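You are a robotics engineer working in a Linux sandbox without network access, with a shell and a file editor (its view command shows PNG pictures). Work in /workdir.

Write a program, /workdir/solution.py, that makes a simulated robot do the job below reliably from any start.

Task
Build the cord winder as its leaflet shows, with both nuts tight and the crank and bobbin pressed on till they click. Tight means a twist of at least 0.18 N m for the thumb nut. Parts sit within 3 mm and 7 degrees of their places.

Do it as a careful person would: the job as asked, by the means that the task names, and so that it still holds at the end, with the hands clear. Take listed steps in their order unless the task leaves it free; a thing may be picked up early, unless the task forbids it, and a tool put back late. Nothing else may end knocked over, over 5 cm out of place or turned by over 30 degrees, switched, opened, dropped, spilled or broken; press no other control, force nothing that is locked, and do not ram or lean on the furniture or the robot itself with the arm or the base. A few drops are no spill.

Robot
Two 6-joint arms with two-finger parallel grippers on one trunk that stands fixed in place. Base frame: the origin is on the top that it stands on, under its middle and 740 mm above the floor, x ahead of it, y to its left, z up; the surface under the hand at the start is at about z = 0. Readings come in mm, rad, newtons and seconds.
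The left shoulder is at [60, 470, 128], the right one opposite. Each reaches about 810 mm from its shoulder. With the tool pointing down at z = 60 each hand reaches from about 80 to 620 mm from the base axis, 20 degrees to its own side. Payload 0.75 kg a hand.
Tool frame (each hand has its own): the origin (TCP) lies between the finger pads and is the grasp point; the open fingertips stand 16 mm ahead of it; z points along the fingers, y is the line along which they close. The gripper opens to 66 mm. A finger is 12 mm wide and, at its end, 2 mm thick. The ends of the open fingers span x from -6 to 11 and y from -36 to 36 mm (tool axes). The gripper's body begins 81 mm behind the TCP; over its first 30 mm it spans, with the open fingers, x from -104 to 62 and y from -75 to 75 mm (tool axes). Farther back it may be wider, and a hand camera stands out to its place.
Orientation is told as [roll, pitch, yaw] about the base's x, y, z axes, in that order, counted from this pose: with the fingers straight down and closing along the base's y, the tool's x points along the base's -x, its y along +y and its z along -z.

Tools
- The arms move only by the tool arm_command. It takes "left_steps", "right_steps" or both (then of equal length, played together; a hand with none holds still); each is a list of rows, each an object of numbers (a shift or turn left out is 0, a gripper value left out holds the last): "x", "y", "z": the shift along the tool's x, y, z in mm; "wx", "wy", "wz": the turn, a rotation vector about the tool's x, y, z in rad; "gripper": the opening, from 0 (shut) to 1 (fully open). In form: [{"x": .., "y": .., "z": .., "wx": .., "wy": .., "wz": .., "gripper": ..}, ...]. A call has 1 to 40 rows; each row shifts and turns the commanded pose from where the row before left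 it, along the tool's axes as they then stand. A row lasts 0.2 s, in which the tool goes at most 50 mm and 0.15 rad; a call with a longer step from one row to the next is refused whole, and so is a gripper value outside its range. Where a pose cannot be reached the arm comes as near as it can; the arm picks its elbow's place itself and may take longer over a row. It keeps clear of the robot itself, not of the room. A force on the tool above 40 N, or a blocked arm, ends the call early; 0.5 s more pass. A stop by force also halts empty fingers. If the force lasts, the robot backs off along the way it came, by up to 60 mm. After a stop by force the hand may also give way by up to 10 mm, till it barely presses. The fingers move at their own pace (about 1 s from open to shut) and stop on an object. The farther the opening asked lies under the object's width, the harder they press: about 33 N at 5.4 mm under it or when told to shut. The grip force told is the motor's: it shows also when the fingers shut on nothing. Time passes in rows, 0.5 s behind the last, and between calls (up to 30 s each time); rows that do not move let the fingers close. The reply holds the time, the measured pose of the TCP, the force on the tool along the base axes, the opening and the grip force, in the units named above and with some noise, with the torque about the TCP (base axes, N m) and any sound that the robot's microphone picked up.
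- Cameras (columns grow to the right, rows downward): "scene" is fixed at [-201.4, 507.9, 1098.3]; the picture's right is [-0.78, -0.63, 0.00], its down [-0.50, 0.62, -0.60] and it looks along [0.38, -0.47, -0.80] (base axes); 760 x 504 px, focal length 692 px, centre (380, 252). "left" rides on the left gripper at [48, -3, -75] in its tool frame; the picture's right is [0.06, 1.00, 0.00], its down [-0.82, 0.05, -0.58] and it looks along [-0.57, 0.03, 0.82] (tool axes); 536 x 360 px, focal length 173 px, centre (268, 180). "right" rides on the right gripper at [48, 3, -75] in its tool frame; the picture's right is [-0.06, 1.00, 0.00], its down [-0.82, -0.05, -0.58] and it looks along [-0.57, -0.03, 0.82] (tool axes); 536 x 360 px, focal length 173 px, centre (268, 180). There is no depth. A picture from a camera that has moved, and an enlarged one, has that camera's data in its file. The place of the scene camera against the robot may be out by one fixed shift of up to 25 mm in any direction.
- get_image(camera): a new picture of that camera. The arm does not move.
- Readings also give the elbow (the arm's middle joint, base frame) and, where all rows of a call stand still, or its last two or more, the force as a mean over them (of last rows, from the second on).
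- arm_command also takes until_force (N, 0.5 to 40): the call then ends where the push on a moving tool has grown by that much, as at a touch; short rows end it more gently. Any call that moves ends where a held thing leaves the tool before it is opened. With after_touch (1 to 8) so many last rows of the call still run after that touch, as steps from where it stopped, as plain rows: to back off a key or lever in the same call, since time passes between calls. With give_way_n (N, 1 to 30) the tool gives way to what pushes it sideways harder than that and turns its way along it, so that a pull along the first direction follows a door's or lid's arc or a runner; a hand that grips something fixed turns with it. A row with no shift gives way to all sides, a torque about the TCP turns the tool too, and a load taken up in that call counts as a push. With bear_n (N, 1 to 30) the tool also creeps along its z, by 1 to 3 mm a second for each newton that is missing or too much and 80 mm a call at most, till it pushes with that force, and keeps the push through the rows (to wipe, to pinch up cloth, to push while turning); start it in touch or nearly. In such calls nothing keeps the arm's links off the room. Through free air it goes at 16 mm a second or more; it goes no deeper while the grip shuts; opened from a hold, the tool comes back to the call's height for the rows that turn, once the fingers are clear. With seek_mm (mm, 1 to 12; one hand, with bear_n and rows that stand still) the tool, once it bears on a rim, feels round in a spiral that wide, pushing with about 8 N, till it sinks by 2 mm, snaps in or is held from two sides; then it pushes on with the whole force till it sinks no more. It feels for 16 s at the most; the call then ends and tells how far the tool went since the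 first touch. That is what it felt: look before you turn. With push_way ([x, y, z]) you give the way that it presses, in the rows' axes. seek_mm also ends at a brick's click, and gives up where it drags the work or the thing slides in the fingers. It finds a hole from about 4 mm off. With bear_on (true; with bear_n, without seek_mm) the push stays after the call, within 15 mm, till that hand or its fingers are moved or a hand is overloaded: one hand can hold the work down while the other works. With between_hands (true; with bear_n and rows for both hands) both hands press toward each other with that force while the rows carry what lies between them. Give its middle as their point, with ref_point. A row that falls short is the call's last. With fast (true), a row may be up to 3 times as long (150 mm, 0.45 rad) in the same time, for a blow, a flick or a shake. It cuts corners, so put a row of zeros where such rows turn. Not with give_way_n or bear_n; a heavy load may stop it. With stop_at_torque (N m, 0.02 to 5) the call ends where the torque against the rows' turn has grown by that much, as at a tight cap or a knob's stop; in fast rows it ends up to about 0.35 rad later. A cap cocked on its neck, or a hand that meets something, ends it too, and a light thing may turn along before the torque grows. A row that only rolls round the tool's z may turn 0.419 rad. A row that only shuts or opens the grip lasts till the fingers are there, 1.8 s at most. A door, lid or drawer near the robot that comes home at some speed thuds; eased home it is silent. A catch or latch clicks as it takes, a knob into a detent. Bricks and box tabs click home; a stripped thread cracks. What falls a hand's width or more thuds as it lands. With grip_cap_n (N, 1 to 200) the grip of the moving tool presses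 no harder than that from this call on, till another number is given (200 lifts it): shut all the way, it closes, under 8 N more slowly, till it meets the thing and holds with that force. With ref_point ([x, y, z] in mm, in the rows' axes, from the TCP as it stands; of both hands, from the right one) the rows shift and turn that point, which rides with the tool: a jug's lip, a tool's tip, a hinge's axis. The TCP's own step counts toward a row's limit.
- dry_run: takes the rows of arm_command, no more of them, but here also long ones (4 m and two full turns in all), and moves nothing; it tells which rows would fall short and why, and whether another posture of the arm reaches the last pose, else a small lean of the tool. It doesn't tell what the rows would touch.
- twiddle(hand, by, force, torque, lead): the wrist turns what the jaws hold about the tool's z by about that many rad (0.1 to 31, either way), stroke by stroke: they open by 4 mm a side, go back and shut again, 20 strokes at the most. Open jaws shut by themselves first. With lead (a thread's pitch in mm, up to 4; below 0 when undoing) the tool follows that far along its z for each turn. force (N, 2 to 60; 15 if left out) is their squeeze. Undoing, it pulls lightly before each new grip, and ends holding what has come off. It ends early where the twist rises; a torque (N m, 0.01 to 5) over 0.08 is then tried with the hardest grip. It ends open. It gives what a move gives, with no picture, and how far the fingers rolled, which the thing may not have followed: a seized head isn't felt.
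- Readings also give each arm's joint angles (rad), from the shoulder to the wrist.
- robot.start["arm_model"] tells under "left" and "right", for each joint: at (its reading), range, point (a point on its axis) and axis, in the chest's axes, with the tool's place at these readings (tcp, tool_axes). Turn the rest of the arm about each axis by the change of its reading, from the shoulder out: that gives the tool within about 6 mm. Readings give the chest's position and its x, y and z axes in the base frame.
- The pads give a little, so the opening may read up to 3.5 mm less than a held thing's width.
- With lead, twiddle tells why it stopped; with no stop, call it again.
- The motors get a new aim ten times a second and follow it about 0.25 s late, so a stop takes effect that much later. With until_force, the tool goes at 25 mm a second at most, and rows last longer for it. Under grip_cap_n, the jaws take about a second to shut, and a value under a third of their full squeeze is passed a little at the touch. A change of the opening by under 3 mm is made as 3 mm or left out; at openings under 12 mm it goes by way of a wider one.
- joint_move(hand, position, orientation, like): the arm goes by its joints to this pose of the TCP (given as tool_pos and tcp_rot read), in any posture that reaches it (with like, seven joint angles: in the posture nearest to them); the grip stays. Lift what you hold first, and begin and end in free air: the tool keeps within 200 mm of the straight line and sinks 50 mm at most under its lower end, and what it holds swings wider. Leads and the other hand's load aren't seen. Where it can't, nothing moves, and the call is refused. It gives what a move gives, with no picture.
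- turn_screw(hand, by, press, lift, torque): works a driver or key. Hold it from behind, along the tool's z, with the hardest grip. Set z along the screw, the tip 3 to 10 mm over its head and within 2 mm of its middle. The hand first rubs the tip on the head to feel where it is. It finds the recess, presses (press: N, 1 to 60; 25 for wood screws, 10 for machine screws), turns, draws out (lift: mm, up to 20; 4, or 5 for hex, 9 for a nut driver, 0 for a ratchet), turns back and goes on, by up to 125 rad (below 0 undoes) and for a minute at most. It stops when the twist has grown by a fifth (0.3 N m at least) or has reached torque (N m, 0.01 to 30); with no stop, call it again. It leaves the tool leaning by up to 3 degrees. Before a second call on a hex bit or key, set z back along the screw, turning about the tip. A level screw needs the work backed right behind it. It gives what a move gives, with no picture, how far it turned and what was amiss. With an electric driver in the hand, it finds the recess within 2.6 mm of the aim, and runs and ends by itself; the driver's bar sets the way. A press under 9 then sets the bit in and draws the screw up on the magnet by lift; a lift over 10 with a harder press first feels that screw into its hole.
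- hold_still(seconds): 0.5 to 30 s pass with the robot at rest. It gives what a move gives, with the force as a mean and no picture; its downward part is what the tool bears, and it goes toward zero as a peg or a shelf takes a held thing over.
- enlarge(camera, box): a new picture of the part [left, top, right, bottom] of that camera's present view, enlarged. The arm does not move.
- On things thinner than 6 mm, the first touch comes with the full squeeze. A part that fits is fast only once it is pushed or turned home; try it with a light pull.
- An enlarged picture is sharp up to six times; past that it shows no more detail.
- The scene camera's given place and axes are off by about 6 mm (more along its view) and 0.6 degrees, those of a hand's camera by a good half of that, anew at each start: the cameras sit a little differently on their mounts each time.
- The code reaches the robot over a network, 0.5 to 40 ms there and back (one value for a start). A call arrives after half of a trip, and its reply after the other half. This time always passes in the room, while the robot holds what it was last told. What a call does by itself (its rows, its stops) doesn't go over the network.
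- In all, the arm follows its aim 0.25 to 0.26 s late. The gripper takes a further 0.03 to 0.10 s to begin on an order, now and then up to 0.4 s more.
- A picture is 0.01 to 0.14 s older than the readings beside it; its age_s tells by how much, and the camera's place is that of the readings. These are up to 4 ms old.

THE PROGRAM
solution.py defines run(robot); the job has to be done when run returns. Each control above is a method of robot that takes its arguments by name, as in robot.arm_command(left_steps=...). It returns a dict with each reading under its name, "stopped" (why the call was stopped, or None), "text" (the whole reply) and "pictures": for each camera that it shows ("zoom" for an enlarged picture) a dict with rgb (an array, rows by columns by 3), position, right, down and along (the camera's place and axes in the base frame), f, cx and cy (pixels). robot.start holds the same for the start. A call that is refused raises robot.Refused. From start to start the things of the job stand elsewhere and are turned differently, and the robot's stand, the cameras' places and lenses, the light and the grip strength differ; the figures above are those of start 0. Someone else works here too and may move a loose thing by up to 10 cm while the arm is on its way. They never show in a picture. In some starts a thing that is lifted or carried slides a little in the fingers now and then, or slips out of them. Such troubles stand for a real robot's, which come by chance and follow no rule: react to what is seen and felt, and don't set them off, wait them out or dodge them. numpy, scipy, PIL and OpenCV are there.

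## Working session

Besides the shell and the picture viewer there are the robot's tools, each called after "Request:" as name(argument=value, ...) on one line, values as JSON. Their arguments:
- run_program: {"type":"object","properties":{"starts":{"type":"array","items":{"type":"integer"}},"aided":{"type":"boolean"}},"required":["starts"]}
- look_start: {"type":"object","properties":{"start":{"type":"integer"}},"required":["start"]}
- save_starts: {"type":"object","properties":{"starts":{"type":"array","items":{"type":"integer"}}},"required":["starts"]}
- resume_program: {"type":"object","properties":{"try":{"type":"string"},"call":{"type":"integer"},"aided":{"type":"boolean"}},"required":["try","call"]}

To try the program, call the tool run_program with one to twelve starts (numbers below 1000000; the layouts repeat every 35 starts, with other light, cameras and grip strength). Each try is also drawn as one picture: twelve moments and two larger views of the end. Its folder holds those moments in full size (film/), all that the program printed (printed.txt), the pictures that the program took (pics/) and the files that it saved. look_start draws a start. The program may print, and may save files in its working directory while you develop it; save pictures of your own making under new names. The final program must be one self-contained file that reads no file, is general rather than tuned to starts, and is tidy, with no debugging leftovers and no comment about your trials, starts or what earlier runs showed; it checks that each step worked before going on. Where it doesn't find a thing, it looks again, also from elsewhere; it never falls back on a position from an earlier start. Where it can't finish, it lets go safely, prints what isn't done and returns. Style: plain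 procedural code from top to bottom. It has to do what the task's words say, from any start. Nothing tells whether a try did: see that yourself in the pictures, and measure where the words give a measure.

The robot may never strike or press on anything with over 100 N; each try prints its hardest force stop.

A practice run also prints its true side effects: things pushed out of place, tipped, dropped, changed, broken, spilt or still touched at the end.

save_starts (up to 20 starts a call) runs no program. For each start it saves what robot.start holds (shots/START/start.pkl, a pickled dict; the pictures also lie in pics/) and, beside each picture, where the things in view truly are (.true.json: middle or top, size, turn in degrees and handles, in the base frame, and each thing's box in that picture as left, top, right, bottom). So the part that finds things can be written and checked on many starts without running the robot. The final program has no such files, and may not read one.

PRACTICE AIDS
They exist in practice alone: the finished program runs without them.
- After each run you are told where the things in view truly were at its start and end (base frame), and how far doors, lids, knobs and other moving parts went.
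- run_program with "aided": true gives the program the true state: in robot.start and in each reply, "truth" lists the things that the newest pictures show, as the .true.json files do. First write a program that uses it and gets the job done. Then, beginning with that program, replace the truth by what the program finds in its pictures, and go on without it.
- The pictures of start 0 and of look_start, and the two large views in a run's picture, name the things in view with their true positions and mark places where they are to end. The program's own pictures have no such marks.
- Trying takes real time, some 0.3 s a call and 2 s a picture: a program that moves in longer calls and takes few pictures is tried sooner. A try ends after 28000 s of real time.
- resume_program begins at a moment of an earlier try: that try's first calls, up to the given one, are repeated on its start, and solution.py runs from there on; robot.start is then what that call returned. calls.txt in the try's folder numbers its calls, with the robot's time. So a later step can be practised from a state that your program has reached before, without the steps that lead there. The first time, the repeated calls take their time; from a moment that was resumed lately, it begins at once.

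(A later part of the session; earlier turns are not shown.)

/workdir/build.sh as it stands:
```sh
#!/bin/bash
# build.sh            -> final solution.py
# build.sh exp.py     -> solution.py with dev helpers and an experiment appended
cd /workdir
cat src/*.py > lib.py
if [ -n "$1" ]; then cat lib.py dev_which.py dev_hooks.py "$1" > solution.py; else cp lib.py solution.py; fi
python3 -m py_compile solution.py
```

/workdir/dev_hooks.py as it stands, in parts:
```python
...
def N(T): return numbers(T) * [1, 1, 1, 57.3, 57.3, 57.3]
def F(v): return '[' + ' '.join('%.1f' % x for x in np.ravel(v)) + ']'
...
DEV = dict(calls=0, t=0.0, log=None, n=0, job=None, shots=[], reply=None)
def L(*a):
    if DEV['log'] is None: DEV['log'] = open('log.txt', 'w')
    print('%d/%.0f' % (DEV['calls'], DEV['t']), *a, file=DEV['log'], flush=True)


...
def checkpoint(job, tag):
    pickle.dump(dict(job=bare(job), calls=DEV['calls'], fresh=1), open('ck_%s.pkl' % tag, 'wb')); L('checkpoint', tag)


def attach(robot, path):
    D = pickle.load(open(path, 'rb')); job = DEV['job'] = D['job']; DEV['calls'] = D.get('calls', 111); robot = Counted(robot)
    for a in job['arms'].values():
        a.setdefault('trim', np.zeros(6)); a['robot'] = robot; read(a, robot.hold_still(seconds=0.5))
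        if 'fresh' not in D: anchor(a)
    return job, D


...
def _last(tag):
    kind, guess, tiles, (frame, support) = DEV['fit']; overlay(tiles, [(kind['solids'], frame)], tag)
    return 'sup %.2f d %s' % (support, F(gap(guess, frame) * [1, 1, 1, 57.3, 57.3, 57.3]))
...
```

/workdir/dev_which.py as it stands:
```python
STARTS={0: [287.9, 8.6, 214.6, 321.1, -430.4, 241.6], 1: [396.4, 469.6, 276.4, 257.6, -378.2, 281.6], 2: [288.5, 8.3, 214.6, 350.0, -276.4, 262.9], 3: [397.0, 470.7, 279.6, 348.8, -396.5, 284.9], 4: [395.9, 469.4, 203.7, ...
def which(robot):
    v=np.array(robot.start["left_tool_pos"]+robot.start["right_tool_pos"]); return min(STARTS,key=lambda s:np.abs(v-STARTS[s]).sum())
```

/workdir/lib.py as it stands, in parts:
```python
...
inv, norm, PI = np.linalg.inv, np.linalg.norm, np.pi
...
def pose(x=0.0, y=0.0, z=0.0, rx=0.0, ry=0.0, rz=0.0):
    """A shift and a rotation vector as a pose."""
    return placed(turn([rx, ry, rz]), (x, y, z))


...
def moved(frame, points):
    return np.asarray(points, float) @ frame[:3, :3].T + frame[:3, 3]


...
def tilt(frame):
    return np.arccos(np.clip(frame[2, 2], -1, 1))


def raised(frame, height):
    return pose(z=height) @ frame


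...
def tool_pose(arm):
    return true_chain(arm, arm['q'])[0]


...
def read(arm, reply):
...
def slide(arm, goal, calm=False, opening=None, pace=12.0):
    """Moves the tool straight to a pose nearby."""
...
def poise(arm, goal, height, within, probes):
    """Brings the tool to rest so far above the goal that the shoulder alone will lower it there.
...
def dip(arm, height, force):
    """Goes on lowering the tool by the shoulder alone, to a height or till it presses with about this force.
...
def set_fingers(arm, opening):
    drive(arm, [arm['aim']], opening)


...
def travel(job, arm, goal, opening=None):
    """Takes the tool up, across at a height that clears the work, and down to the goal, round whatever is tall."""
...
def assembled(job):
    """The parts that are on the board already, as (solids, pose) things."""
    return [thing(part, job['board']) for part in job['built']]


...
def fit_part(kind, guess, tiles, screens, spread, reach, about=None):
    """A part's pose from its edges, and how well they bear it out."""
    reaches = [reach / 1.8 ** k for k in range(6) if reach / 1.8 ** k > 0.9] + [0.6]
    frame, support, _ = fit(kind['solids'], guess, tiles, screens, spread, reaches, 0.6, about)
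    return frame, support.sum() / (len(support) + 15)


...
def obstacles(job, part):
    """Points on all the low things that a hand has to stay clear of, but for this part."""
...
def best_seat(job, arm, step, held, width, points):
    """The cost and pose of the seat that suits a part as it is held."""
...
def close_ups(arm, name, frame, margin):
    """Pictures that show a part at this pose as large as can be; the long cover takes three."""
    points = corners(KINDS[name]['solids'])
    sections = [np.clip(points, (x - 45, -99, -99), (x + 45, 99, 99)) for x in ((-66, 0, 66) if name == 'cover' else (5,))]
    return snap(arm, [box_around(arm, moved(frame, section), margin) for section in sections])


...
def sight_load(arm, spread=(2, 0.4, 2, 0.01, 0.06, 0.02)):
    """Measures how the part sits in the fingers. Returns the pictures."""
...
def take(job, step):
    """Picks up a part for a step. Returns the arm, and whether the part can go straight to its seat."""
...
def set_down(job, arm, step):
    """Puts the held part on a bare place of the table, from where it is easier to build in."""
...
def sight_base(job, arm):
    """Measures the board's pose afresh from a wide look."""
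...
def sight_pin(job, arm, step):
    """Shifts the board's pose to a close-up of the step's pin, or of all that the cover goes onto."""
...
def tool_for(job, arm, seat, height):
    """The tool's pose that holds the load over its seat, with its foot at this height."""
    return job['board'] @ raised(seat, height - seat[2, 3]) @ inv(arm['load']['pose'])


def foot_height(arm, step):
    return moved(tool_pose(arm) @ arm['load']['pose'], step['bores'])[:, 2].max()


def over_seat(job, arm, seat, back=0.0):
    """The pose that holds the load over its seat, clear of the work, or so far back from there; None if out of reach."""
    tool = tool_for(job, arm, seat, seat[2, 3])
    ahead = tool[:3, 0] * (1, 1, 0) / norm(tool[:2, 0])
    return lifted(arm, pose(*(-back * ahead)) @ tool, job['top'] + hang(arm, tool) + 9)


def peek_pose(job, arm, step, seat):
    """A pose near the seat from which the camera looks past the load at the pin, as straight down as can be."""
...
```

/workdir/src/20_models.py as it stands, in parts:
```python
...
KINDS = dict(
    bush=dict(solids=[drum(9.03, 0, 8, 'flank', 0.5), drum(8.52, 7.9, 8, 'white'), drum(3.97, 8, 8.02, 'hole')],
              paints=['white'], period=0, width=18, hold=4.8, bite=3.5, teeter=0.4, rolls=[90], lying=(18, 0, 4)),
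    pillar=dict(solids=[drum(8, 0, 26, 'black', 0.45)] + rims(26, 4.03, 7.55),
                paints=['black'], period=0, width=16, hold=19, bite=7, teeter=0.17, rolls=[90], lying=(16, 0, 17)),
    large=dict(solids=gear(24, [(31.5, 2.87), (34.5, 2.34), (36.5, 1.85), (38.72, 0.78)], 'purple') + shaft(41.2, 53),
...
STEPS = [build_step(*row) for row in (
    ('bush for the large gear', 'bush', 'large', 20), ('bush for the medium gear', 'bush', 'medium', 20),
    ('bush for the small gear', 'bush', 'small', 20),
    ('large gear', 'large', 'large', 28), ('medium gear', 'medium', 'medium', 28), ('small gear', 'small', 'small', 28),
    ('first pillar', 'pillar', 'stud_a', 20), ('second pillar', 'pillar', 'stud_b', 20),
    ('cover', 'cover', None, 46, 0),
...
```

```bash
cd /workdir
cat > exp.py <<'EOF'


def run(robot):
    job, D = attach(robot, '/workdir/runs/021_start2/ck_650.pkl')
    step = STEPS[9]
    arm, direct = take(job, step)
    while not direct:
        set_down(job, arm, step)
        arm, direct = take(job, step)
    cost, seat = best_seat(job, arm, step, arm['load']['pose'], arm['opening'], obstacles(job, None))
    travel(job, arm, peek_pose(job, arm, step, seat))
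    sight_base(job, arm)
    sight_load(arm)
    sight_pin(job, arm, step)
    slide(arm, over_seat(job, arm, seat))
    slide(arm, tool_for(job, arm, seat, step['entry'] + 7))
    sight_load(arm)
    goal = tool_for(job, arm, seat, step['last'] - 1)
    poise(arm, goal, 5, 0.5, moved(arm['load']['pose'], step['bores']))
    dip(arm, goal[2, 3] - 5, 2.5)
    L('foot', foot_height(arm, step), 'tool tilt', 180 - 57.3 * tilt(tool_pose(arm)), 'q', arm['q'])
    sight_load(arm)
    L('foot', foot_height(arm, step))
    job['seat'] = seat; job['hand'] = arm['hand']
    checkpoint(job, str(DEV['calls']))
    for k in range(3):
        r = arm['robot'].twiddle(hand=arm['hand'], by=6.3, force=15, torque=0.3, lead=1.0)
        read(arm, r)
        L('after', F(tool_pose(arm)[:3, 3]), 'q', arm['q'], 'open', arm['opening'], 'force', arm['force'], r[arm['hand'] + '_moment'], [k for k in r if not k.startswith(('left', 'right'))])
        kind = KINDS['nut']
        guess = job['board'] @ raised(seat, 8 - k)
        tiles = close_ups(arm, 'nut', guess, 8)
        frame, support = fit_part(kind, guess, tiles, assembled(job), (1, 1, 4, 0.03, 0.03, 0.1), 5)
        L('nut', _last('nut'), F(N(inv(job['board'] @ seat) @ frame)))
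EOF
./build.sh exp.py
```

```text
(no output)
```

Request:
resume_program(try="runs/021_start2", call=650)

```text
start 2: the program ran to its end; ended at 1161 s after 47 calls; force stops 0; side effects: none; picture: runs/022_start2/film.png
truly, at the start (base frame, mm): winder base middle [284.0, -79.0, 33.0], turned 86.0 degrees; white bush middle [64.0, -330.0, 4.0], turned -68.0 degrees; white bush middle [69.0, -129.0, 4.0], turned 162.0 degrees; white bush middle [394.0, -274.0, 4.0], turned -113.0 degrees; large gear middle [255.0, 254.0, 27.0], turned -5.0 degrees; medium gear middle [323.0, 117.0, 9.0], turned -89.0 degrees; small gear middle [448.0, 153.0, 28.0], turned 24.0 degrees; black pillar middle [90.0, -292.0, 13.0], turned -150.0 degrees; black pillar middle [329.0, -438.0, 13.0], turned -58.0 degrees; gear cover middle [409.0, -79.0, 15.0], turned -87.0 degrees; cord spool middle [255.0, -264.0, 25.0], turned 95.0 degrees; cord guide middle [264.0, 166.0, 28.0], turned -69.0 degrees; thumb nut middle [178.0, -108.0, 7.0], turned -108.0 degrees; thumb nut middle [156.0, -334.0, 7.0], turned -126.0 degrees; crank middle [203.0, 134.0, 10.0], turned -20.0 degrees; empty bobbin middle [372.0, -364.0, 15.0], turned 176.0 degrees
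truly, at the end (base frame, mm): winder base middle [284.0, -76.0, 33.0], turned 86.0 degrees; large gear middle [280.0, -139.0, 55.0], turned -139.0 degrees; medium gear middle [284.0, -82.0, 37.0], turned 35.0 degrees; small gear middle [286.0, -45.0, 56.0], turned -94.0 degrees; black pillar middle [289.0, -4.0, 33.0], turned 27.0 degrees; black pillar middle [276.0, -194.0, 33.0], turned 25.0 degrees; gear cover middle [283.0, -99.0, 49.0], turned 86.0 degrees; cord spool middle [255.0, -264.0, 25.0], turned 95.0 degrees; cord guide middle [264.0, 166.0, 28.0], turned -69.0 degrees; thumb nut middle [276.0, -194.0, 62.0], turned -42.0 degrees; thumb nut middle [156.0, -334.0, 7.0], turned -126.0 degrees; crank middle [203.0, 134.0, 10.0], turned -20.0 degrees; empty bobbin middle [372.0, -364.0, 15.0], turned 176.0 degrees; cover rest middle [409.0, -82.0, 6.0], turned -87.0 degrees; pink peg bar middle [286.0, 374.0, 13.0], turned -92.0 degrees; pink peg bar middle [236.0, 378.0, 13.0], turned -87.0 degrees
```

```bash
cd /workdir && cat runs/022_start2/log.txt; ls runs/022_start2
```

```text
652/898 choose first thumb nut [181.2 -108.5 6.2] score 1.57 right lean -0 direct 1s
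655/906  find ('[0.7 0.2 -0.7]', 'sup 0.67 score 1.59')
660/915   poise miss 0.45 calls 1
661/916   dip left 0.5 calls 1 force [-1.3 -0.8 3.3] off [0.6 0.3 
662/917   shut to 24.4 force 30.4
666/922   load sup 0.71 d [-0.0 -0.1 0.3 0.2 -0.3 -0.2] held [-0.5 -0.1 20.2] open 24.4
672/932   base slab 0.82 pins 0.66 d [-0.2 -0.8 0.0 0.0 0.0 0.0]
674/933   load sup 0.73 d [0.0 0.0 0.0 0.1 0.1 -0.0] held [-0.5 -0.1 20.2] open 24.4
676/934   pin sup 0.45 d [-0.1 -0.2 0.0 0.0 0.0 0.0]
680/939   load sup 0.72 d [-0.1 0.0 -0.1 0.1 0.1 0.0] held [-0.6 -0.1 20.3] open 24.4
682/944   poise miss 0.33 calls 2
686/948   dip left 0.3 calls 4 force [-4.7 -4.0 1.0] off [-0.9 0.2 
686/948 foot 57.265285938843775 tool tilt 0.5530289972063827 q [ 0.88  0.09  1.97  0.03  1.1  -1.76]
688/949   load sup 0.72 d [-0.0 0.0 -0.0 0.1 -0.0 -0.0] held [-0.6 -0.1 20.3] open 24.4
688/949 foot 57.21433420579211
688/949 checkpoint 688
689/979    >> twiddle fingers rolled: 6.301 | strokes: 3
689/979 after [281.2 -196.0 78.3] q [0.88 0.1  1.96 0.03 1.11 1.4 ] open 65.9 force [2.08 2.35 1.25] [-0.16, 0.08, 0.06] ['stopped', 'text', 't', 'chest position', 'chest axes', 'fingers rolled', 'strokes', 'pictures']
691/980 nut sup 0.69 d [-1.1 -0.1 -3.7 0.3 0.3 0.1] [0.8 0.7 4.3 -0.1 -0.4 0.1]
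692/1084    >> twiddle fingers rolled: 6.056 | strokes: 7
692/1084 after [279.4 -192.7 69.0] q [0.88 0.13 1.96 0.05 1.09 2.33] open 65.5 force [-2.57 -2.64  0.64] [0.04, -0.07, 0.03] ['stopped', 'text', 't', 'chest position', 'chest axes', 'fingers rolled', 'strokes', 'pictures']
694/1085 nut sup 0.71 d [-1.1 0.8 -3.3 0.0 0.1 1.7] [1.4 -0.1 3.7 0.0 -0.1 1.7]
695/1160    >> twiddle fingers rolled: 1.082 | strokes: 2
695/1160 after [279.1 -192.9 69.0] q [0.87 0.13 1.95 0.06 1.11 2.15] open 65.9 force [2.78 3.04 0.75] [-0.19, 0.13, 0.05] ['stopped', 'text', 't', 'chest position', 'chest axes', 'fingers rolled', 'strokes', 'pictures']
697/1161 nut sup 0.66 d [-1.0 3.3 -3.0 -0.6 0.3 -0.1] [2.6 -2.2 3.0 0.7 0.0 -0.1]
calls.txt
ck_688.pkl
film
film.png
log.txt
pics
printed.txt
solution.py
v0666_load.jpg
v0672_board.jpg
v0674_load.jpg
v0676_pin.jpg
v0680_load.jpg
v0688_load.jpg
v0691_nut.jpg
v0694_nut.jpg
v0697_nut.jpg
```

```bash
cd /workdir && tail -12 runs/022_start2/calls.txt | cut -c1-300; python3 -c "
from PIL import Image
ims=[Image.open('runs/022_start2/'+n) for n in ('v0688_load.jpg','v0691_nut.jpg','v0694_nut.jpg','v0697_nut.jpg')]
W=Image.new('RGB',(1072,720))
for i,m in enumerate(ims): W.paste(m,(536*(i%2),360*(i//2)))
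W.save('pics/a.jpg',quality=85)"
```

```text
686 948.1 s arm_command
687 949.1 s hold_still
688 949.1 s enlarge
689 979.3 s twiddle
690 980.3 s hold_still
691 980.4 s enlarge
692 1083.8 s twiddle
693 1084.8 s hold_still
694 1084.8 s enlarge
695 1159.7 s twiddle
696 1160.7 s hold_still
697 1160.8 s enlarge
```

View /workdir/pics/a.jpg

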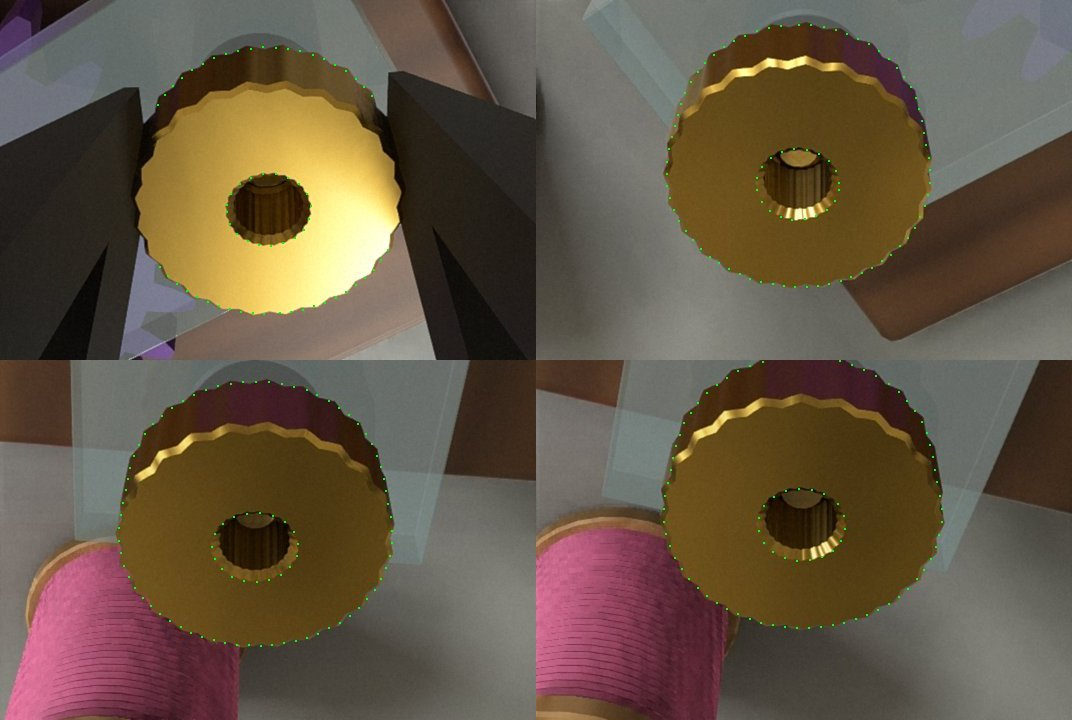

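```bash
cd /workdir && cat > exp.py <<'EOF'


def roll(arm, angle, pace=0.4, **options):
    count = int(abs(angle) / pace) + 1
    each = round(angle / count, 4)
    arm['aim'] = arm['aim'] + np.eye(6)[5] * each * count
    arm['told'] = arm['told'] @ pose(rz=each * count)
    read(arm, arm['robot'].arm_command(**{arm['hand'] + '_steps': [dict(wz=each)] * count}, **options))


def show(arm, tag):
    L(tag, F(tool_pose(arm)[:3, 3]), 'q6 %.3f lag %.3f' % (arm['q'][5], arm['aim'][5] - arm['q'][5]), 'open %.1f' % arm['opening'], 'f', F(arm['force']), 'mz %.2f' % arm['reply'][arm['hand'] + '_moment'][2])


def run(robot):
    job, D = attach(robot, '/workdir/runs/022_start2/ck_688.pkl')
    step, seat, arm = STEPS[9], job['seat'], job['arms'][job['hand']]
    dip(arm, tool_pose(arm)[2, 3] - 6, 2.5)
    sight_load(arm)
    L('foot', foot_height(arm, step))
    show(arm, 'start')
    for k in range(7):
        while arm['q'][5] < 2.3:
            roll(arm, min(1.2, 2.85 - arm['q'][5]), 0.3)
            show(arm, ' r')
            if arm['aim'][5] - arm['q'][5] > 0.03: break
        if arm['aim'][5] - arm['q'][5] > 0.03: break
        set_fingers(arm, 36)
        kind = KINDS['nut']
        guess = job['board'] @ raised(seat, max(0, 4 - k))
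        tiles = close_ups(arm, 'nut', guess, 8)
        frame, support = fit_part(kind, guess, tiles, assembled(job), (1, 1, 4, 0.03, 0.03, 0.1), 5)
        L('nut', _last('nut'), F(N(inv(job['board'] @ seat) @ frame)), 'in tool', F((inv(tool_pose(arm)) @ frame)[:3, 3]))
        roll(arm, -2.8 - arm['q'][5])
        show(arm, ' back')
        checkpoint(job, str(DEV['calls']))
        set_fingers(arm, 0)
        show(arm, ' shut')
EOF
./build.sh exp.py
```

```text
(no output)
```

Request:
resume_program(try="runs/022_start2", call=688)

```text
start 2: the program ran to its end; ended at 1044 s after 69 calls; force stops 0; side effects: cw nut1 is still touched; picture: runs/023_start2/film.png
truly, at the start (base frame, mm): winder base middle [284.0, -79.0, 33.0], turned 86.0 degrees; white bush middle [64.0, -330.0, 4.0], turned -68.0 degrees; white bush middle [69.0, -129.0, 4.0], turned 162.0 degrees; white bush middle [394.0, -274.0, 4.0], turned -113.0 degrees; large gear middle [255.0, 254.0, 27.0], turned -5.0 degrees; medium gear middle [323.0, 117.0, 9.0], turned -89.0 degrees; small gear middle [448.0, 153.0, 28.0], turned 24.0 degrees; black pillar middle [90.0, -292.0, 13.0], turned -150.0 degrees; black pillar middle [329.0, -438.0, 13.0], turned -58.0 degrees; gear cover middle [409.0, -79.0, 15.0], turned -87.0 degrees; cord spool middle [255.0, -264.0, 25.0], turned 95.0 degrees; cord guide middle [264.0, 166.0, 28.0], turned -69.0 degrees; thumb nut middle [178.0, -108.0, 7.0], turned -108.0 degrees; thumb nut middle [156.0, -334.0, 7.0], turned -126.0 degrees; crank middle [203.0, 134.0, 10.0], turned -20.0 degrees; empty bobbin middle [372.0, -364.0, 15.0], turned 176.0 degrees
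truly, at the end (base frame, mm): winder base middle [282.0, -82.0, 33.0], turned 86.0 degrees; large gear middle [277.0, -145.0, 55.0], turned -140.0 degrees; medium gear middle [281.0, -87.0, 37.0], turned 34.0 degrees; small gear middle [284.0, -51.0, 56.0], turned -95.0 degrees; black pillar middle [287.0, -10.0, 33.0], turned 27.0 degrees; black pillar middle [273.0, -200.0, 33.0], turned 24.0 degrees; gear cover middle [279.0, -106.0, 49.0], turned 86.0 degrees; cord spool middle [255.0, -264.0, 25.0], turned 95.0 degrees; cord guide middle [264.0, 166.0, 28.0], turned -69.0 degrees; thumb nut middle [273.0, -200.0, 58.0], turned 16.0 degrees; thumb nut middle [156.0, -334.0, 7.0], turned -126.0 degrees; crank middle [203.0, 134.0, 10.0], turned -20.0 degrees; empty bobbin middle [372.0, -364.0, 15.0], turned 176.0 degrees; cover rest middle [409.0, -82.0, 6.0], turned -87.0 degrees; pink peg bar middle [286.0, 374.0, 13.0], turned -92.0 degrees; pink peg bar middle [236.0, 378.0, 13.0], turned -87.0 degrees
```

```bash
cd /workdir && cat runs/023_start2/log.txt
```

```text
691/952   dip left 6.0 calls 1 force [-0.6 -1.6 8.6] off 
693/953   load sup 0.72 d [-0.0 0.0 0.0 0.1 -0.0 -0.0] held [-0.6 -0.1 20.3] open 24.4
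693/953 foot 57.21891199447164
693/953 start [280.4 -197.8 77.5] q6 -1.758 lag -0.006 open 24.4 f [-1.0 -1.3 9.2] mz 0.00
694/955  r [280.1 -197.9 77.3] q6 -0.566 lag 0.002 open 24.4 f [-4.0 -6.9 7.2] mz 0.04
695/956  r [279.9 -197.5 76.7] q6 0.630 lag 0.006 open 24.6 f [-1.9 -2.0 5.1] mz 0.07
696/958  r [280.0 -197.4 76.4] q6 1.834 lag 0.001 open 24.6 f [-0.8 -1.6 5.3] mz 0.13
697/959  r [280.1 -197.3 76.2] q6 2.856 lag -0.005 open 24.6 f [0.4 -0.1 5.4] mz -0.02
700/962 nut sup 0.70 d [-1.0 -0.1 0.9 0.3 -0.6 0.6] [0.7 0.6 4.9 -0.5 0.3 0.6] in tool [0.3 -0.6 19.3]
701/966  back [280.5 -199.3 74.0] q6 -2.786 lag -0.024 open 36.5 f [3.2 2.4 0.9] mz 0.00
701/966 checkpoint 701
702/967   shut to 24.4 force 30.5
702/967  shut [279.5 -198.3 74.0] q6 -2.791 lag -0.019 open 24.4 f [-1.9 -1.5 -0.6] mz 0.00
703/969  r [279.0 -197.6 73.8] q6 -1.609 lag -0.001 open 24.4 f [2.1 3.0 -0.1] mz 0.06
704/970  r [279.1 -197.6 73.7] q6 -0.407 lag -0.003 open 24.4 f [-0.5 -1.8 -0.4] mz 0.02
705/972  r [279.5 -198.0 73.6] q6 0.786 lag 0.004 open 24.4 f [-0.4 -0.5 0.8] mz 0.05
706/973  r [279.5 -198.7 73.7] q6 1.992 lag -0.002 open 24.4 f [1.9 0.8 2.6] mz 0.01
707/974  r [279.1 -198.6 73.6] q6 2.846 lag 0.001 open 24.4 f [1.2 0.5 4.1] mz 0.04
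710/976 nut sup 0.69 d [-1.6 -0.5 1.3 0.2 -0.7 0.1] [1.0 1.3 4.3 -0.6 0.5 0.1] in tool [0.7 -0.8 17.2]
711/980  back [279.8 -198.5 73.4] q6 -2.791 lag -0.018 open 36.3 f [-0.6 -0.3 -0.7] mz -0.01
711/980 checkpoint 711
712/981   shut to 24.4 force 30.6
712/981  shut [279.3 -198.4 73.5] q6 -2.796 lag -0.012 open 24.4 f [-2.3 -2.0 -0.7] mz -0.05
713/982  r [279.3 -198.4 73.3] q6 -1.607 lag -0.002 open 24.4 f [-2.4 -2.3 -0.3] mz 0.07
714/984  r [279.3 -198.4 73.2] q6 -0.410 lag 0.002 open 24.4 f [2.5 3.0 1.7] mz 0.02
715/986  r [279.2 -198.3 73.2] q6 0.785 lag 0.006 open 24.4 f [-0.3 -2.4 -0.2] mz 0.04
716/987  r [278.9 -198.4 72.8] q6 1.991 lag 0.000 open 24.4 f [1.5 1.2 -0.3] mz -0.03
717/988  r [279.0 -198.4 72.8] q6 2.855 lag -0.005 open 24.4 f [1.6 3.0 0.8] mz -0.01
720/990 nut sup 0.70 d [-1.8 -0.9 1.0 0.3 -0.9 0.6] [1.0 1.7 3.0 -0.7 0.5 0.6] in tool [0.5 -0.7 17.4]
721/994  back [279.4 -198.8 72.3] q6 -2.793 lag -0.017 open 36.3 f [0.5 -0.2 1.0] mz -0.05
721/994 checkpoint 721
722/995   shut to 24.8 force 31.1
722/995  shut [279.1 -198.5 72.3] q6 -2.796 lag -0.013 open 24.8 f [-1.4 -2.2 0.5] mz -0.01
723/996  r [279.2 -198.7 72.2] q6 -1.610 lag 0.000 open 24.8 f [-2.2 -1.5 -0.2] mz 0.06
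724/998  r [278.4 -198.9 72.3] q6 -0.416 lag 0.006 open 24.8 f [-0.2 0.6 -0.6] mz 0.04
725/1000  r [278.2 -198.7 72.3] q6 0.795 lag -0.005 open 24.8 f [-1.1 -0.2 0.2] mz 0.02
726/1001  r [278.2 -198.6 72.2] q6 1.988 lag 0.002 open 24.8 f [0.5 2.0 0.2] mz 0.06
727/1002  r [278.1 -198.7 72.2] q6 2.850 lag 0.002 open 24.8 f [-1.9 -0.9 0.1] mz -0.01
730/1004 nut sup 0.69 d [-2.6 -1.2 1.5 0.6 -1.0 0.3] [1.6 2.4 2.5 -1.0 0.5 0.3] in tool [0.4 -0.8 17.8]
731/1008  back [279.2 -199.1 72.3] q6 -2.792 lag -0.012 open 35.7 f [0.7 1.5 0.1] mz 0.03
731/1008 checkpoint 731
732/1009   shut to 24.8 force 31.0
732/1009  shut [278.8 -198.7 72.3] q6 -2.793 lag -0.011 open 24.8 f [-2.0 -1.7 0.2] mz -0.01
733/1010  r [279.0 -199.2 72.2] q6 -1.607 lag 0.003 open 25.0 f [-0.3 0.1 3.4] mz 0.06
734/1012  r [278.5 -199.2 72.2] q6 -0.402 lag -0.002 open 24.8 f [-2.4 -3.8 0.7] mz -0.01
735/1013  r [278.3 -198.8 72.2] q6 0.799 lag -0.003 open 24.8 f [-2.5 -1.8 0.3] mz 0.01
736/1015  r [277.9 -198.5 71.7] q6 1.991 lag 0.005 open 24.8 f [1.7 2.7 0.0] mz 0.05
737/1016  r [278.1 -198.5 71.7] q6 2.853 lag 0.003 open 24.8 f [-1.0 0.1 0.2] mz 0.01
740/1018 nut sup 0.70 d [-3.0 -1.3 1.6 0.6 -1.1 1.0] [1.8 2.7 1.6 -1.1 0.6 1.0] in tool [0.2 -0.8 18.3]
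741/1022  back [278.8 -199.1 72.3] q6 -2.796 lag -0.012 open 35.7 f [-3.8 -4.0 -1.2] mz 0.01
741/1022 checkpoint 741
742/1023   shut to 24.4 force 30.7
742/1023  shut [278.6 -198.8 72.4] q6 -2.791 lag -0.018 open 24.4 f [0.3 -0.1 0.5] mz -0.01
743/1024  r [279.6 -199.7 72.3] q6 -1.608 lag -0.001 open 24.6 f [0.5 -1.0 -0.1] mz 0.03
744/1026  r [279.4 -199.8 72.2] q6 -0.401 lag -0.008 open 24.4 f [-2.7 -3.8 0.2] mz -0.01
745/1028  r [278.7 -198.9 72.2] q6 0.791 lag 0.000 open 24.4 f [2.6 3.5 0.2] mz 0.04
746/1029  r [278.1 -198.3 71.8] q6 1.990 lag 0.001 open 24.6 f [-1.6 -0.8 -0.4] mz 0.05
747/1030  r [278.2 -198.5 71.8] q6 2.849 lag 0.002 open 24.4 f [-1.3 0.6 -0.2] mz 0.00
750/1032 nut sup 0.69 d [-3.0 -1.3 0.6 0.7 -0.9 -1.6] [1.8 2.7 0.6 -1.0 0.3 -1.6] in tool [-0.3 -0.8 19.3]
751/1036  back [279.4 -199.2 72.2] q6 -2.797 lag -0.013 open 36.3 f [-1.2 -0.7 -1.9] mz 0.02
751/1036 checkpoint 751
752/1037   shut to 24.6 force 31.0
752/1037  shut [278.7 -199.2 72.0] q6 -2.804 lag -0.006 open 24.6 f [-3.9 -3.2 0.3] mz -0.01
753/1038  r [279.2 -199.8 72.2] q6 -1.614 lag 0.004 open 24.6 f [0.5 -0.5 1.4] mz 0.01
754/1040  r [278.6 -200.1 72.0] q6 -0.410 lag 0.000 open 24.6 f [-1.6 -3.0 -0.8] mz 0.08
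755/1042  r [277.9 -199.1 71.9] q6 0.789 lag 0.001 open 24.6 f [-1.7 -1.3 0.1] mz 0.04
756/1043  r [277.2 -198.7 71.9] q6 1.989 lag 0.001 open 24.6 f [-1.7 -1.2 0.1] mz 0.04
757/1044  r [277.2 -198.2 72.1] q6 2.818 lag 0.033 open 24.6 f [-1.6 -0.9 -0.3] mz 0.36
```

```bash
cd /workdir && python3 - <<'EOF'
s=open('exp.py').read()
s=s[:s.index('def run')]+'''def run(robot):
    job, D = attach(robot, '/workdir/runs/023_start2/ck_751.pkl')
    step, seat, arm = STEPS[9], job['seat'], job['arms'][job['hand']]
    set_fingers(arm, 0)
    roll(arm, 1.6 - arm['q'][5], 0.3)
    show(arm, ' r')
    for k in range(16):
        if arm['q'][5] > 2.85:
            set_fingers(arm, 36); roll(arm, -2); set_fingers(arm, 0)
        roll(arm, 0.1)
        show(arm, ' r')
        if arm['aim'][5] - arm['q'][5] > 0.03: break
    for k in range(3):
        read(arm, arm['robot'].hold_still(seconds=1.0)); show(arm, ' hold')
    L([k for k in arm['reply'] if k.startswith('right')])
    set_fingers(arm, 36); show(arm, ' open'); roll(arm, -2); checkpoint(job, str(DEV['calls'])); set_fingers(arm, 0)
    for k in range(20):
        roll(arm, 0.02)
        show(arm, ' r')
        if arm['aim'][5] - arm['q'][5] > 0.06: break
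'''
open('exp.py','w').write(s)
EOF
./build.sh exp.py
```

```text
(no output)
```

Request:
resume_program(try="runs/023_start2", call=751)

```text
start 2: the program ran to its end; ended at 1075 s after 42 calls; force stops 0; side effects: cw nut1 is still touched; picture: runs/024_start2/film.png
truly, at the start (base frame, mm): winder base middle [284.0, -79.0, 33.0], turned 86.0 degrees; white bush middle [64.0, -330.0, 4.0], turned -68.0 degrees; white bush middle [69.0, -129.0, 4.0], turned 162.0 degrees; white bush middle [394.0, -274.0, 4.0], turned -113.0 degrees; large gear middle [255.0, 254.0, 27.0], turned -5.0 degrees; medium gear middle [323.0, 117.0, 9.0], turned -89.0 degrees; small gear middle [448.0, 153.0, 28.0], turned 24.0 degrees; black pillar middle [90.0, -292.0, 13.0], turned -150.0 degrees; black pillar middle [329.0, -438.0, 13.0], turned -58.0 degrees; gear cover middle [409.0, -79.0, 15.0], turned -87.0 degrees; cord spool middle [255.0, -264.0, 25.0], turned 95.0 degrees; cord guide middle [264.0, 166.0, 28.0], turned -69.0 degrees; thumb nut middle [178.0, -108.0, 7.0], turned -108.0 degrees; thumb nut middle [156.0, -334.0, 7.0], turned -126.0 degrees; crank middle [203.0, 134.0, 10.0], turned -20.0 degrees; empty bobbin middle [372.0, -364.0, 15.0], turned 176.0 degrees
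truly, at the end (base frame, mm): winder base middle [283.0, -82.0, 33.0], turned 86.0 degrees; large gear middle [278.0, -144.0, 55.0], turned -139.0 degrees; medium gear middle [282.0, -87.0, 37.0], turned 34.0 degrees; small gear middle [285.0, -51.0, 56.0], turned -94.0 degrees; black pillar middle [288.0, -10.0, 33.0], turned 27.0 degrees; black pillar middle [275.0, -199.0, 33.0], turned 25.0 degrees; gear cover middle [281.0, -105.0, 49.0], turned 86.0 degrees; cord spool middle [255.0, -264.0, 25.0], turned 95.0 degrees; cord guide middle [264.0, 166.0, 28.0], turned -69.0 degrees; thumb nut middle [275.0, -199.0, 58.0], turned 13.0 degrees; thumb nut middle [156.0, -334.0, 7.0], turned -126.0 degrees; crank middle [203.0, 134.0, 10.0], turned -20.0 degrees; empty bobbin middle [372.0, -364.0, 15.0], turned 176.0 degrees; cover rest middle [409.0, -82.0, 6.0], turned -87.0 degrees; pink peg bar middle [286.0, 374.0, 13.0], turned -92.0 degrees; pink peg bar middle [236.0, 378.0, 13.0], turned -87.0 degrees
```

```bash
cd /workdir && cat runs/024_start2/log.txt
```

```text
754/1039   shut to 24.6 force 30.9
755/1043  r [278.3 -198.7 72.3] q6 1.596 lag -0.003 open 24.6 f [0.3 0.5 0.3] mz 0.02
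756/1044  r [278.3 -198.6 72.2] q6 1.695 lag -0.003 open 24.6 f [1.0 0.1 0.4] mz 0.03
757/1044  r [278.4 -198.6 72.3] q6 1.792 lag 0.000 open 24.6 f [1.5 2.0 0.3] mz 0.04
758/1045  r [278.5 -198.5 72.3] q6 1.893 lag -0.001 open 24.6 f [2.8 2.4 2.9] mz 0.03
759/1046  r [278.5 -198.5 72.3] q6 1.988 lag 0.004 open 24.6 f [-0.9 -0.5 0.5] mz 0.06
760/1046  r [278.6 -198.5 72.3] q6 2.090 lag 0.003 open 24.6 f [1.5 1.9 1.5] mz 0.08
761/1047  r [278.6 -198.5 72.3] q6 2.189 lag 0.003 open 24.6 f [0.7 0.9 1.6] mz 0.07
762/1048  r [278.7 -198.5 72.3] q6 2.273 lag 0.019 open 24.6 f [-2.1 -2.5 0.2] mz 0.18
763/1049  r [279.1 -198.4 72.0] q6 2.373 lag 0.019 open 24.6 f [-1.1 -1.8 -0.5] mz 0.18
764/1050  r [279.1 -198.4 72.0] q6 2.467 lag 0.026 open 24.6 f [-1.7 -2.7 -0.1] mz 0.28
765/1050  r [279.2 -198.4 72.0] q6 2.563 lag 0.029 open 24.4 f [-0.9 -0.7 -0.9] mz 0.29
766/1051  r [279.3 -198.1 72.0] q6 2.668 lag 0.024 open 24.6 f [3.5 2.6 1.5] mz 0.33
767/1052  r [279.2 -198.1 72.0] q6 2.750 lag 0.042 open 24.6 f [-0.5 -0.4 0.6] mz 0.41
768/1053  hold [279.3 -198.0 72.0] q6 2.762 lag 0.030 open 24.6 f [-0.5 -0.1 -0.1] mz 0.35
769/1055  hold [279.3 -198.0 72.0] q6 2.768 lag 0.024 open 24.6 f [-0.5 -0.3 0.0] mz 0.23
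770/1056  hold [279.3 -198.1 72.0] q6 2.774 lag 0.019 open 24.6 f [-0.4 0.0 -0.1] mz 0.23
770/1056 ['right_tool_pos', 'right_tcp_rot', 'right_contact_force', 'right_mean force', 'right_moment', 'right_opening', 'right_grip_force', 'right_joint angles', 'right_elbow']
771/1057  open [279.4 -198.3 72.0] q6 2.794 lag -0.002 open 35.7 f [-3.1 -3.5 -1.3] mz -0.02
772/1059 checkpoint 772
773/1060   shut to 24.6 force 30.6
774/1060  r [279.4 -199.2 72.4] q6 0.803 lag 0.009 open 24.6 f [-0.1 -0.5 0.1] mz 0.11
775/1061  r [279.4 -199.2 72.3] q6 0.809 lag 0.023 open 24.6 f [0.1 -0.7 1.3] mz 0.22
776/1062  r [279.4 -199.2 72.3] q6 0.826 lag 0.027 open 24.6 f [1.6 0.8 0.3] mz 0.31
777/1063  r [279.5 -199.2 72.3] q6 0.836 lag 0.037 open 24.6 f [1.0 0.0 0.9] mz 0.37
778/1063  r [279.5 -199.2 72.3] q6 0.864 lag 0.029 open 24.6 f [1.2 -0.4 1.1] mz 0.30
779/1064  r [279.8 -199.3 72.3] q6 0.896 lag 0.016 open 24.6 f [1.5 -0.6 0.8] mz 0.29
780/1065  r [279.8 -199.3 72.3] q6 0.903 lag 0.030 open 24.6 f [0.8 0.0 1.7] mz 0.35
781/1066  r [279.8 -199.3 72.3] q6 0.927 lag 0.025 open 24.6 f [-0.7 -1.9 0.2] mz 0.28
782/1066  r [279.9 -199.3 72.3] q6 0.955 lag 0.018 open 24.6 f [-0.3 -1.1 0.4] mz 0.24
783/1067  r [280.0 -199.4 72.3] q6 0.976 lag 0.016 open 24.6 f [1.3 0.4 0.5] mz 0.26
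784/1068  r [280.0 -199.4 72.3] q6 0.988 lag 0.025 open 24.6 f [-0.1 -0.5 1.5] mz 0.26
785/1069  r [280.0 -199.4 72.3] q6 1.017 lag 0.016 open 24.6 f [1.1 -0.9 -0.1] mz 0.22
786/1069  r [280.1 -199.4 72.3] q6 1.029 lag 0.024 open 24.6 f [0.6 -0.9 -0.7] mz 0.25
787/1070  r [280.1 -199.5 72.3] q6 1.053 lag 0.020 open 24.6 f [1.9 1.6 0.2] mz 0.19
788/1071  r [279.8 -199.4 72.3] q6 1.075 lag 0.017 open 24.6 f [-2.9 -3.4 0.7] mz 0.24
789/1072  r [279.7 -199.4 72.3] q6 1.096 lag 0.016 open 24.6 f [-1.3 -1.2 2.4] mz 0.19
790/1072  r [279.6 -199.4 72.3] q6 1.111 lag 0.022 open 24.6 f [-1.5 -2.0 1.8] mz 0.24
791/1073  r [279.5 -199.4 72.3] q6 1.132 lag 0.020 open 24.6 f [-1.4 -1.6 2.7] mz 0.20
792/1074  r [279.3 -199.3 72.3] q6 1.150 lag 0.023 open 24.6 f [0.9 0.1 4.7] mz 0.32
793/1075  r [279.1 -199.3 72.3] q6 1.172 lag 0.021 open 24.6 f [-1.8 -2.2 1.6] mz 0.26
```

```bash
cd /workdir && python3 - <<'EOF'
s=open('exp.py').read()
s=s[:s.index('def run')]+'''def tn(arm):
    r = arm['robot'].get_image(camera=arm['hand'])
    t = [x for x in r.get('truth', []) if 'nut' in str(x.get('name')) or 'base' in str(x.get('name'))]
    return t


def run(robot):
    job, D = attach(robot, '/workdir/runs/024_start2/ck_772.pkl')
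    step, seat, arm = STEPS[9], job['seat'], job['arms'][job['hand']]
    L(tn(arm))
    def yaws(): return ' '.join('%s' % ([v for k, v in x.items() if 'turn' in k or 'yaw' in k],) for x in tn(arm))
    set_fingers(arm, 0)
    for k in range(10):
        roll(arm, -0.02 if k < 5 else -0.1)
        show(arm, ' u ' + yaws())
    for k in range(14):
        roll(arm, 0.07)
        show(arm, ' r ' + yaws())
    roll(arm, 1.0); show(arm, ' fast ' + yaws())
'''
open('exp.py','w').write(s)
EOF
./build.sh exp.py
```

```text
(no output)
```

Request:
resume_program(try="runs/024_start2", call=772, aided=true)

```text
start 2: the program ran to its end; ended at 1081 s after 54 calls; force stops 0; side effects: cw nut1 is still touched; picture: runs/025_start2/film.png
truly, at the start (base frame, mm): winder base middle [284.0, -79.0, 33.0], turned 86.0 degrees; white bush middle [64.0, -330.0, 4.0], turned -68.0 degrees; white bush middle [69.0, -129.0, 4.0], turned 162.0 degrees; white bush middle [394.0, -274.0, 4.0], turned -113.0 degrees; large gear middle [255.0, 254.0, 27.0], turned -5.0 degrees; medium gear middle [323.0, 117.0, 9.0], turned -89.0 degrees; small gear middle [448.0, 153.0, 28.0], turned 24.0 degrees; black pillar middle [90.0, -292.0, 13.0], turned -150.0 degrees; black pillar middle [329.0, -438.0, 13.0], turned -58.0 degrees; gear cover middle [409.0, -79.0, 15.0], turned -87.0 degrees; cord spool middle [255.0, -264.0, 25.0], turned 95.0 degrees; cord guide middle [264.0, 166.0, 28.0], turned -69.0 degrees; thumb nut middle [178.0, -108.0, 7.0], turned -108.0 degrees; thumb nut middle [156.0, -334.0, 7.0], turned -126.0 degrees; crank middle [203.0, 134.0, 10.0], turned -20.0 degrees; empty bobbin middle [372.0, -364.0, 15.0], turned 176.0 degrees
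truly, at the end (base frame, mm): winder base middle [283.0, -81.0, 33.0], turned 86.0 degrees; large gear middle [278.0, -143.0, 55.0], turned -139.0 degrees; medium gear middle [283.0, -86.0, 37.0], turned 34.0 degrees; small gear middle [285.0, -50.0, 56.0], turned -94.0 degrees; black pillar middle [288.0, -9.0, 33.0], turned 27.0 degrees; black pillar middle [275.0, -198.0, 33.0], turned 24.0 degrees; gear cover middle [281.0, -104.0, 49.0], turned 86.0 degrees; cord spool middle [255.0, -264.0, 25.0], turned 95.0 degrees; cord guide middle [264.0, 166.0, 28.0], turned -69.0 degrees; thumb nut middle [274.0, -198.0, 58.0], turned 16.0 degrees; thumb nut middle [156.0, -334.0, 7.0], turned -126.0 degrees; crank middle [203.0, 134.0, 10.0], turned -20.0 degrees; empty bobbin middle [372.0, -364.0, 15.0], turned 176.0 degrees; cover rest middle [409.0, -82.0, 6.0], turned -87.0 degrees; pink peg bar middle [286.0, 374.0, 13.0], turned -92.0 degrees; pink peg bar middle [236.0, 378.0, 13.0], turned -87.0 degrees
```

```bash
cd /workdir && cat runs/025_start2/log.txt | cut -c1-900 | sed 's/\[2[0-9.]* -[0-9.]* [0-9.]*\]//'
```

```text
775/1061    >> get_image taken
775/1061 [{'name': 'winder base', 'centre': [283.0, -82.0, 33.0], 'size': [280.0, 124.0, 66.0], 'yaw': 86.0, 'tilt': 0, 'foot_top_z': [0.0, 66.0]}, {'name': 'thumb nut', 'centre': [275.0, -200.0, 58.0], 'size': [26.0, 26.0, 13.0], 'yaw': 17.0, 'tilt': 0, 'foot_top_z': [52.0, 65.0]}, {'name': 'thumb nut', 'centre': [156.0, -334.0, 7.0], 'size': [26.0, 26.0, 13.0], 'yaw': -126.0, 'tilt': 0, 'foot_top_z': [0.0, 13.0]}]
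776/1062   shut to 24.6 force 30.9
778/1062    >> get_image taken
778/1062  u [86.0] [17.0] [-126.0]  q6 0.799 lag -0.027 open 24.6 f [1.0 1.4 2.7] mz -0.14
780/1063    >> get_image taken
780/1063  u [86.0] [17.0] [-126.0]  q6 0.785 lag -0.032 open 24.6 f [1.3 2.4 3.5] mz -0.19
782/1064    >> get_image taken
782/1064  u [86.0] [17.0] [-126.0]  q6 0.766 lag -0.034 open 24.6 f [2.3 2.4 4.6] mz -0.18
784/1065    >> get_image taken
784/1065  u [86.0] [17.0] [-126.0]  q6 0.749 lag -0.037 open 24.6 f [2.7 3.8 3.7] mz -0.20
786/1066    >> get_image taken
786/1066  u [86.0] [18.0] [-126.0]  q6 0.734 lag -0.042 open 24.6 f [-1.8 -1.4 0.3] mz -0.23
788/1066    >> get_image taken
788/1066  u [86.0] [22.0] [-126.0]  q6 0.635 lag -0.042 open 24.6 f [-2.5 -1.8 0.1] mz -0.27
790/1067    >> get_image taken
790/1067  u [86.0] [28.0] [-126.0]  q6 0.530 lag -0.037 open 24.6 f [3.3 5.1 3.7] mz -0.17
792/1068    >> get_image taken
792/1068  u [86.0] [35.0] [-126.0]  q6 0.415 lag -0.023 open 24.6 f [-0.1 0.9 -0.6] mz -0.07
794/1069    >> get_image taken
794/1069  u [86.0] [41.0] [-126.0]  q6 0.313 lag -0.021 open 24.6 f [0.0 0.0 0.2] mz -0.05
796/1070    >> get_image taken
796/1070  u [86.0] [46.0] [-126.0]  q6 0.213 lag -0.020 open 24.6 f [-2.7 -1.0 0.8] mz -0.14
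798/1070    >> get_image taken
798/1070  r [86.0] [44.0] [-126.0]  q6 0.258 lag 0.004 open 24.6 f [0.0 -1.7 0.4] mz 0.10
800/1071    >> get_image taken
800/1071  r [86.0] [40.0] [-126.0]  q6 0.328 lag 0.005 open 24.6 f [2.5 2.3 0.0] mz 0.07
802/1072    >> get_image taken
802/1072  r [86.0] [36.0] [-126.0]  q6 0.399 lag 0.004 open 24.6 f [2.2 2.1 0.1] mz 0.08
804/1073    >> get_image taken
804/1073  r [86.0] [33.0] [-126.0]  q6 0.459 lag 0.013 open 24.6 f [0.2 -0.4 1.0] mz 0.11
806/1073    >> get_image taken
806/1073  r [86.0] [29.0] [-126.0]  q6 0.528 lag 0.015 open 24.6 f [1.1 0.3 2.2] mz 0.21
808/1074    >> get_image taken
808/1074  r [86.0] [26.0] [-126.0]  q6 0.591 lag 0.021 open 24.6 f [0.2 0.2 0.5] mz 0.22
810/1075    >> get_image taken
810/1075  r [86.0] [24.0] [-126.0]  q6 0.651 lag 0.031 open 24.6 f [0.1 -2.2 -0.1] mz 0.30
812/1076    >> get_image taken
812/1076  r [86.0] [22.0] [-126.0]  q6 0.720 lag 0.033 open 24.6 f [0.4 -1.1 1.5] mz 0.34
814/1076    >> get_image taken
814/1076  r [86.0] [19.0] [-126.0]  q6 0.788 lag 0.034 open 24.6 f [0.4 -1.3 0.2] mz 0.35
816/1077    >> get_image taken
816/1077  r [86.0] [19.0] [-126.0]  q6 0.870 lag 0.022 open 24.6 f [0.7 0.4 1.3] mz 0.26
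818/1078    >> get_image taken
818/1078  r [86.0] [19.0] [-126.0]  q6 0.948 lag 0.015 open 24.6 f [-2.9 -5.5 -0.1] mz 0.22
820/1079    >> get_image taken
820/1079  r [86.0] [19.0] [-126.0]  q6 1.018 lag 0.015 open 24.6 f [-1.2 -4.3 0.7] mz 0.19
822/1080    >> get_image taken
822/1080  r [86.0] [18.0] [-126.0]  q6 1.083 lag 0.019 open 24.6 f [-0.6 -2.3 0.4] mz 0.32
824/1080    >> get_image taken
824/1080  r [86.0] [18.0] [-126.0]  q6 1.134 lag 0.039 open 24.6 f [-0.4 -3.1 1.4] mz 0.41
826/1081    >> get_image taken
826/1081  fast [86.0] [16.0] [-126.0]  q6 2.153 lag 0.019 open 25.0 f [-1.0 -1.9 0.4] mz 0.23
```

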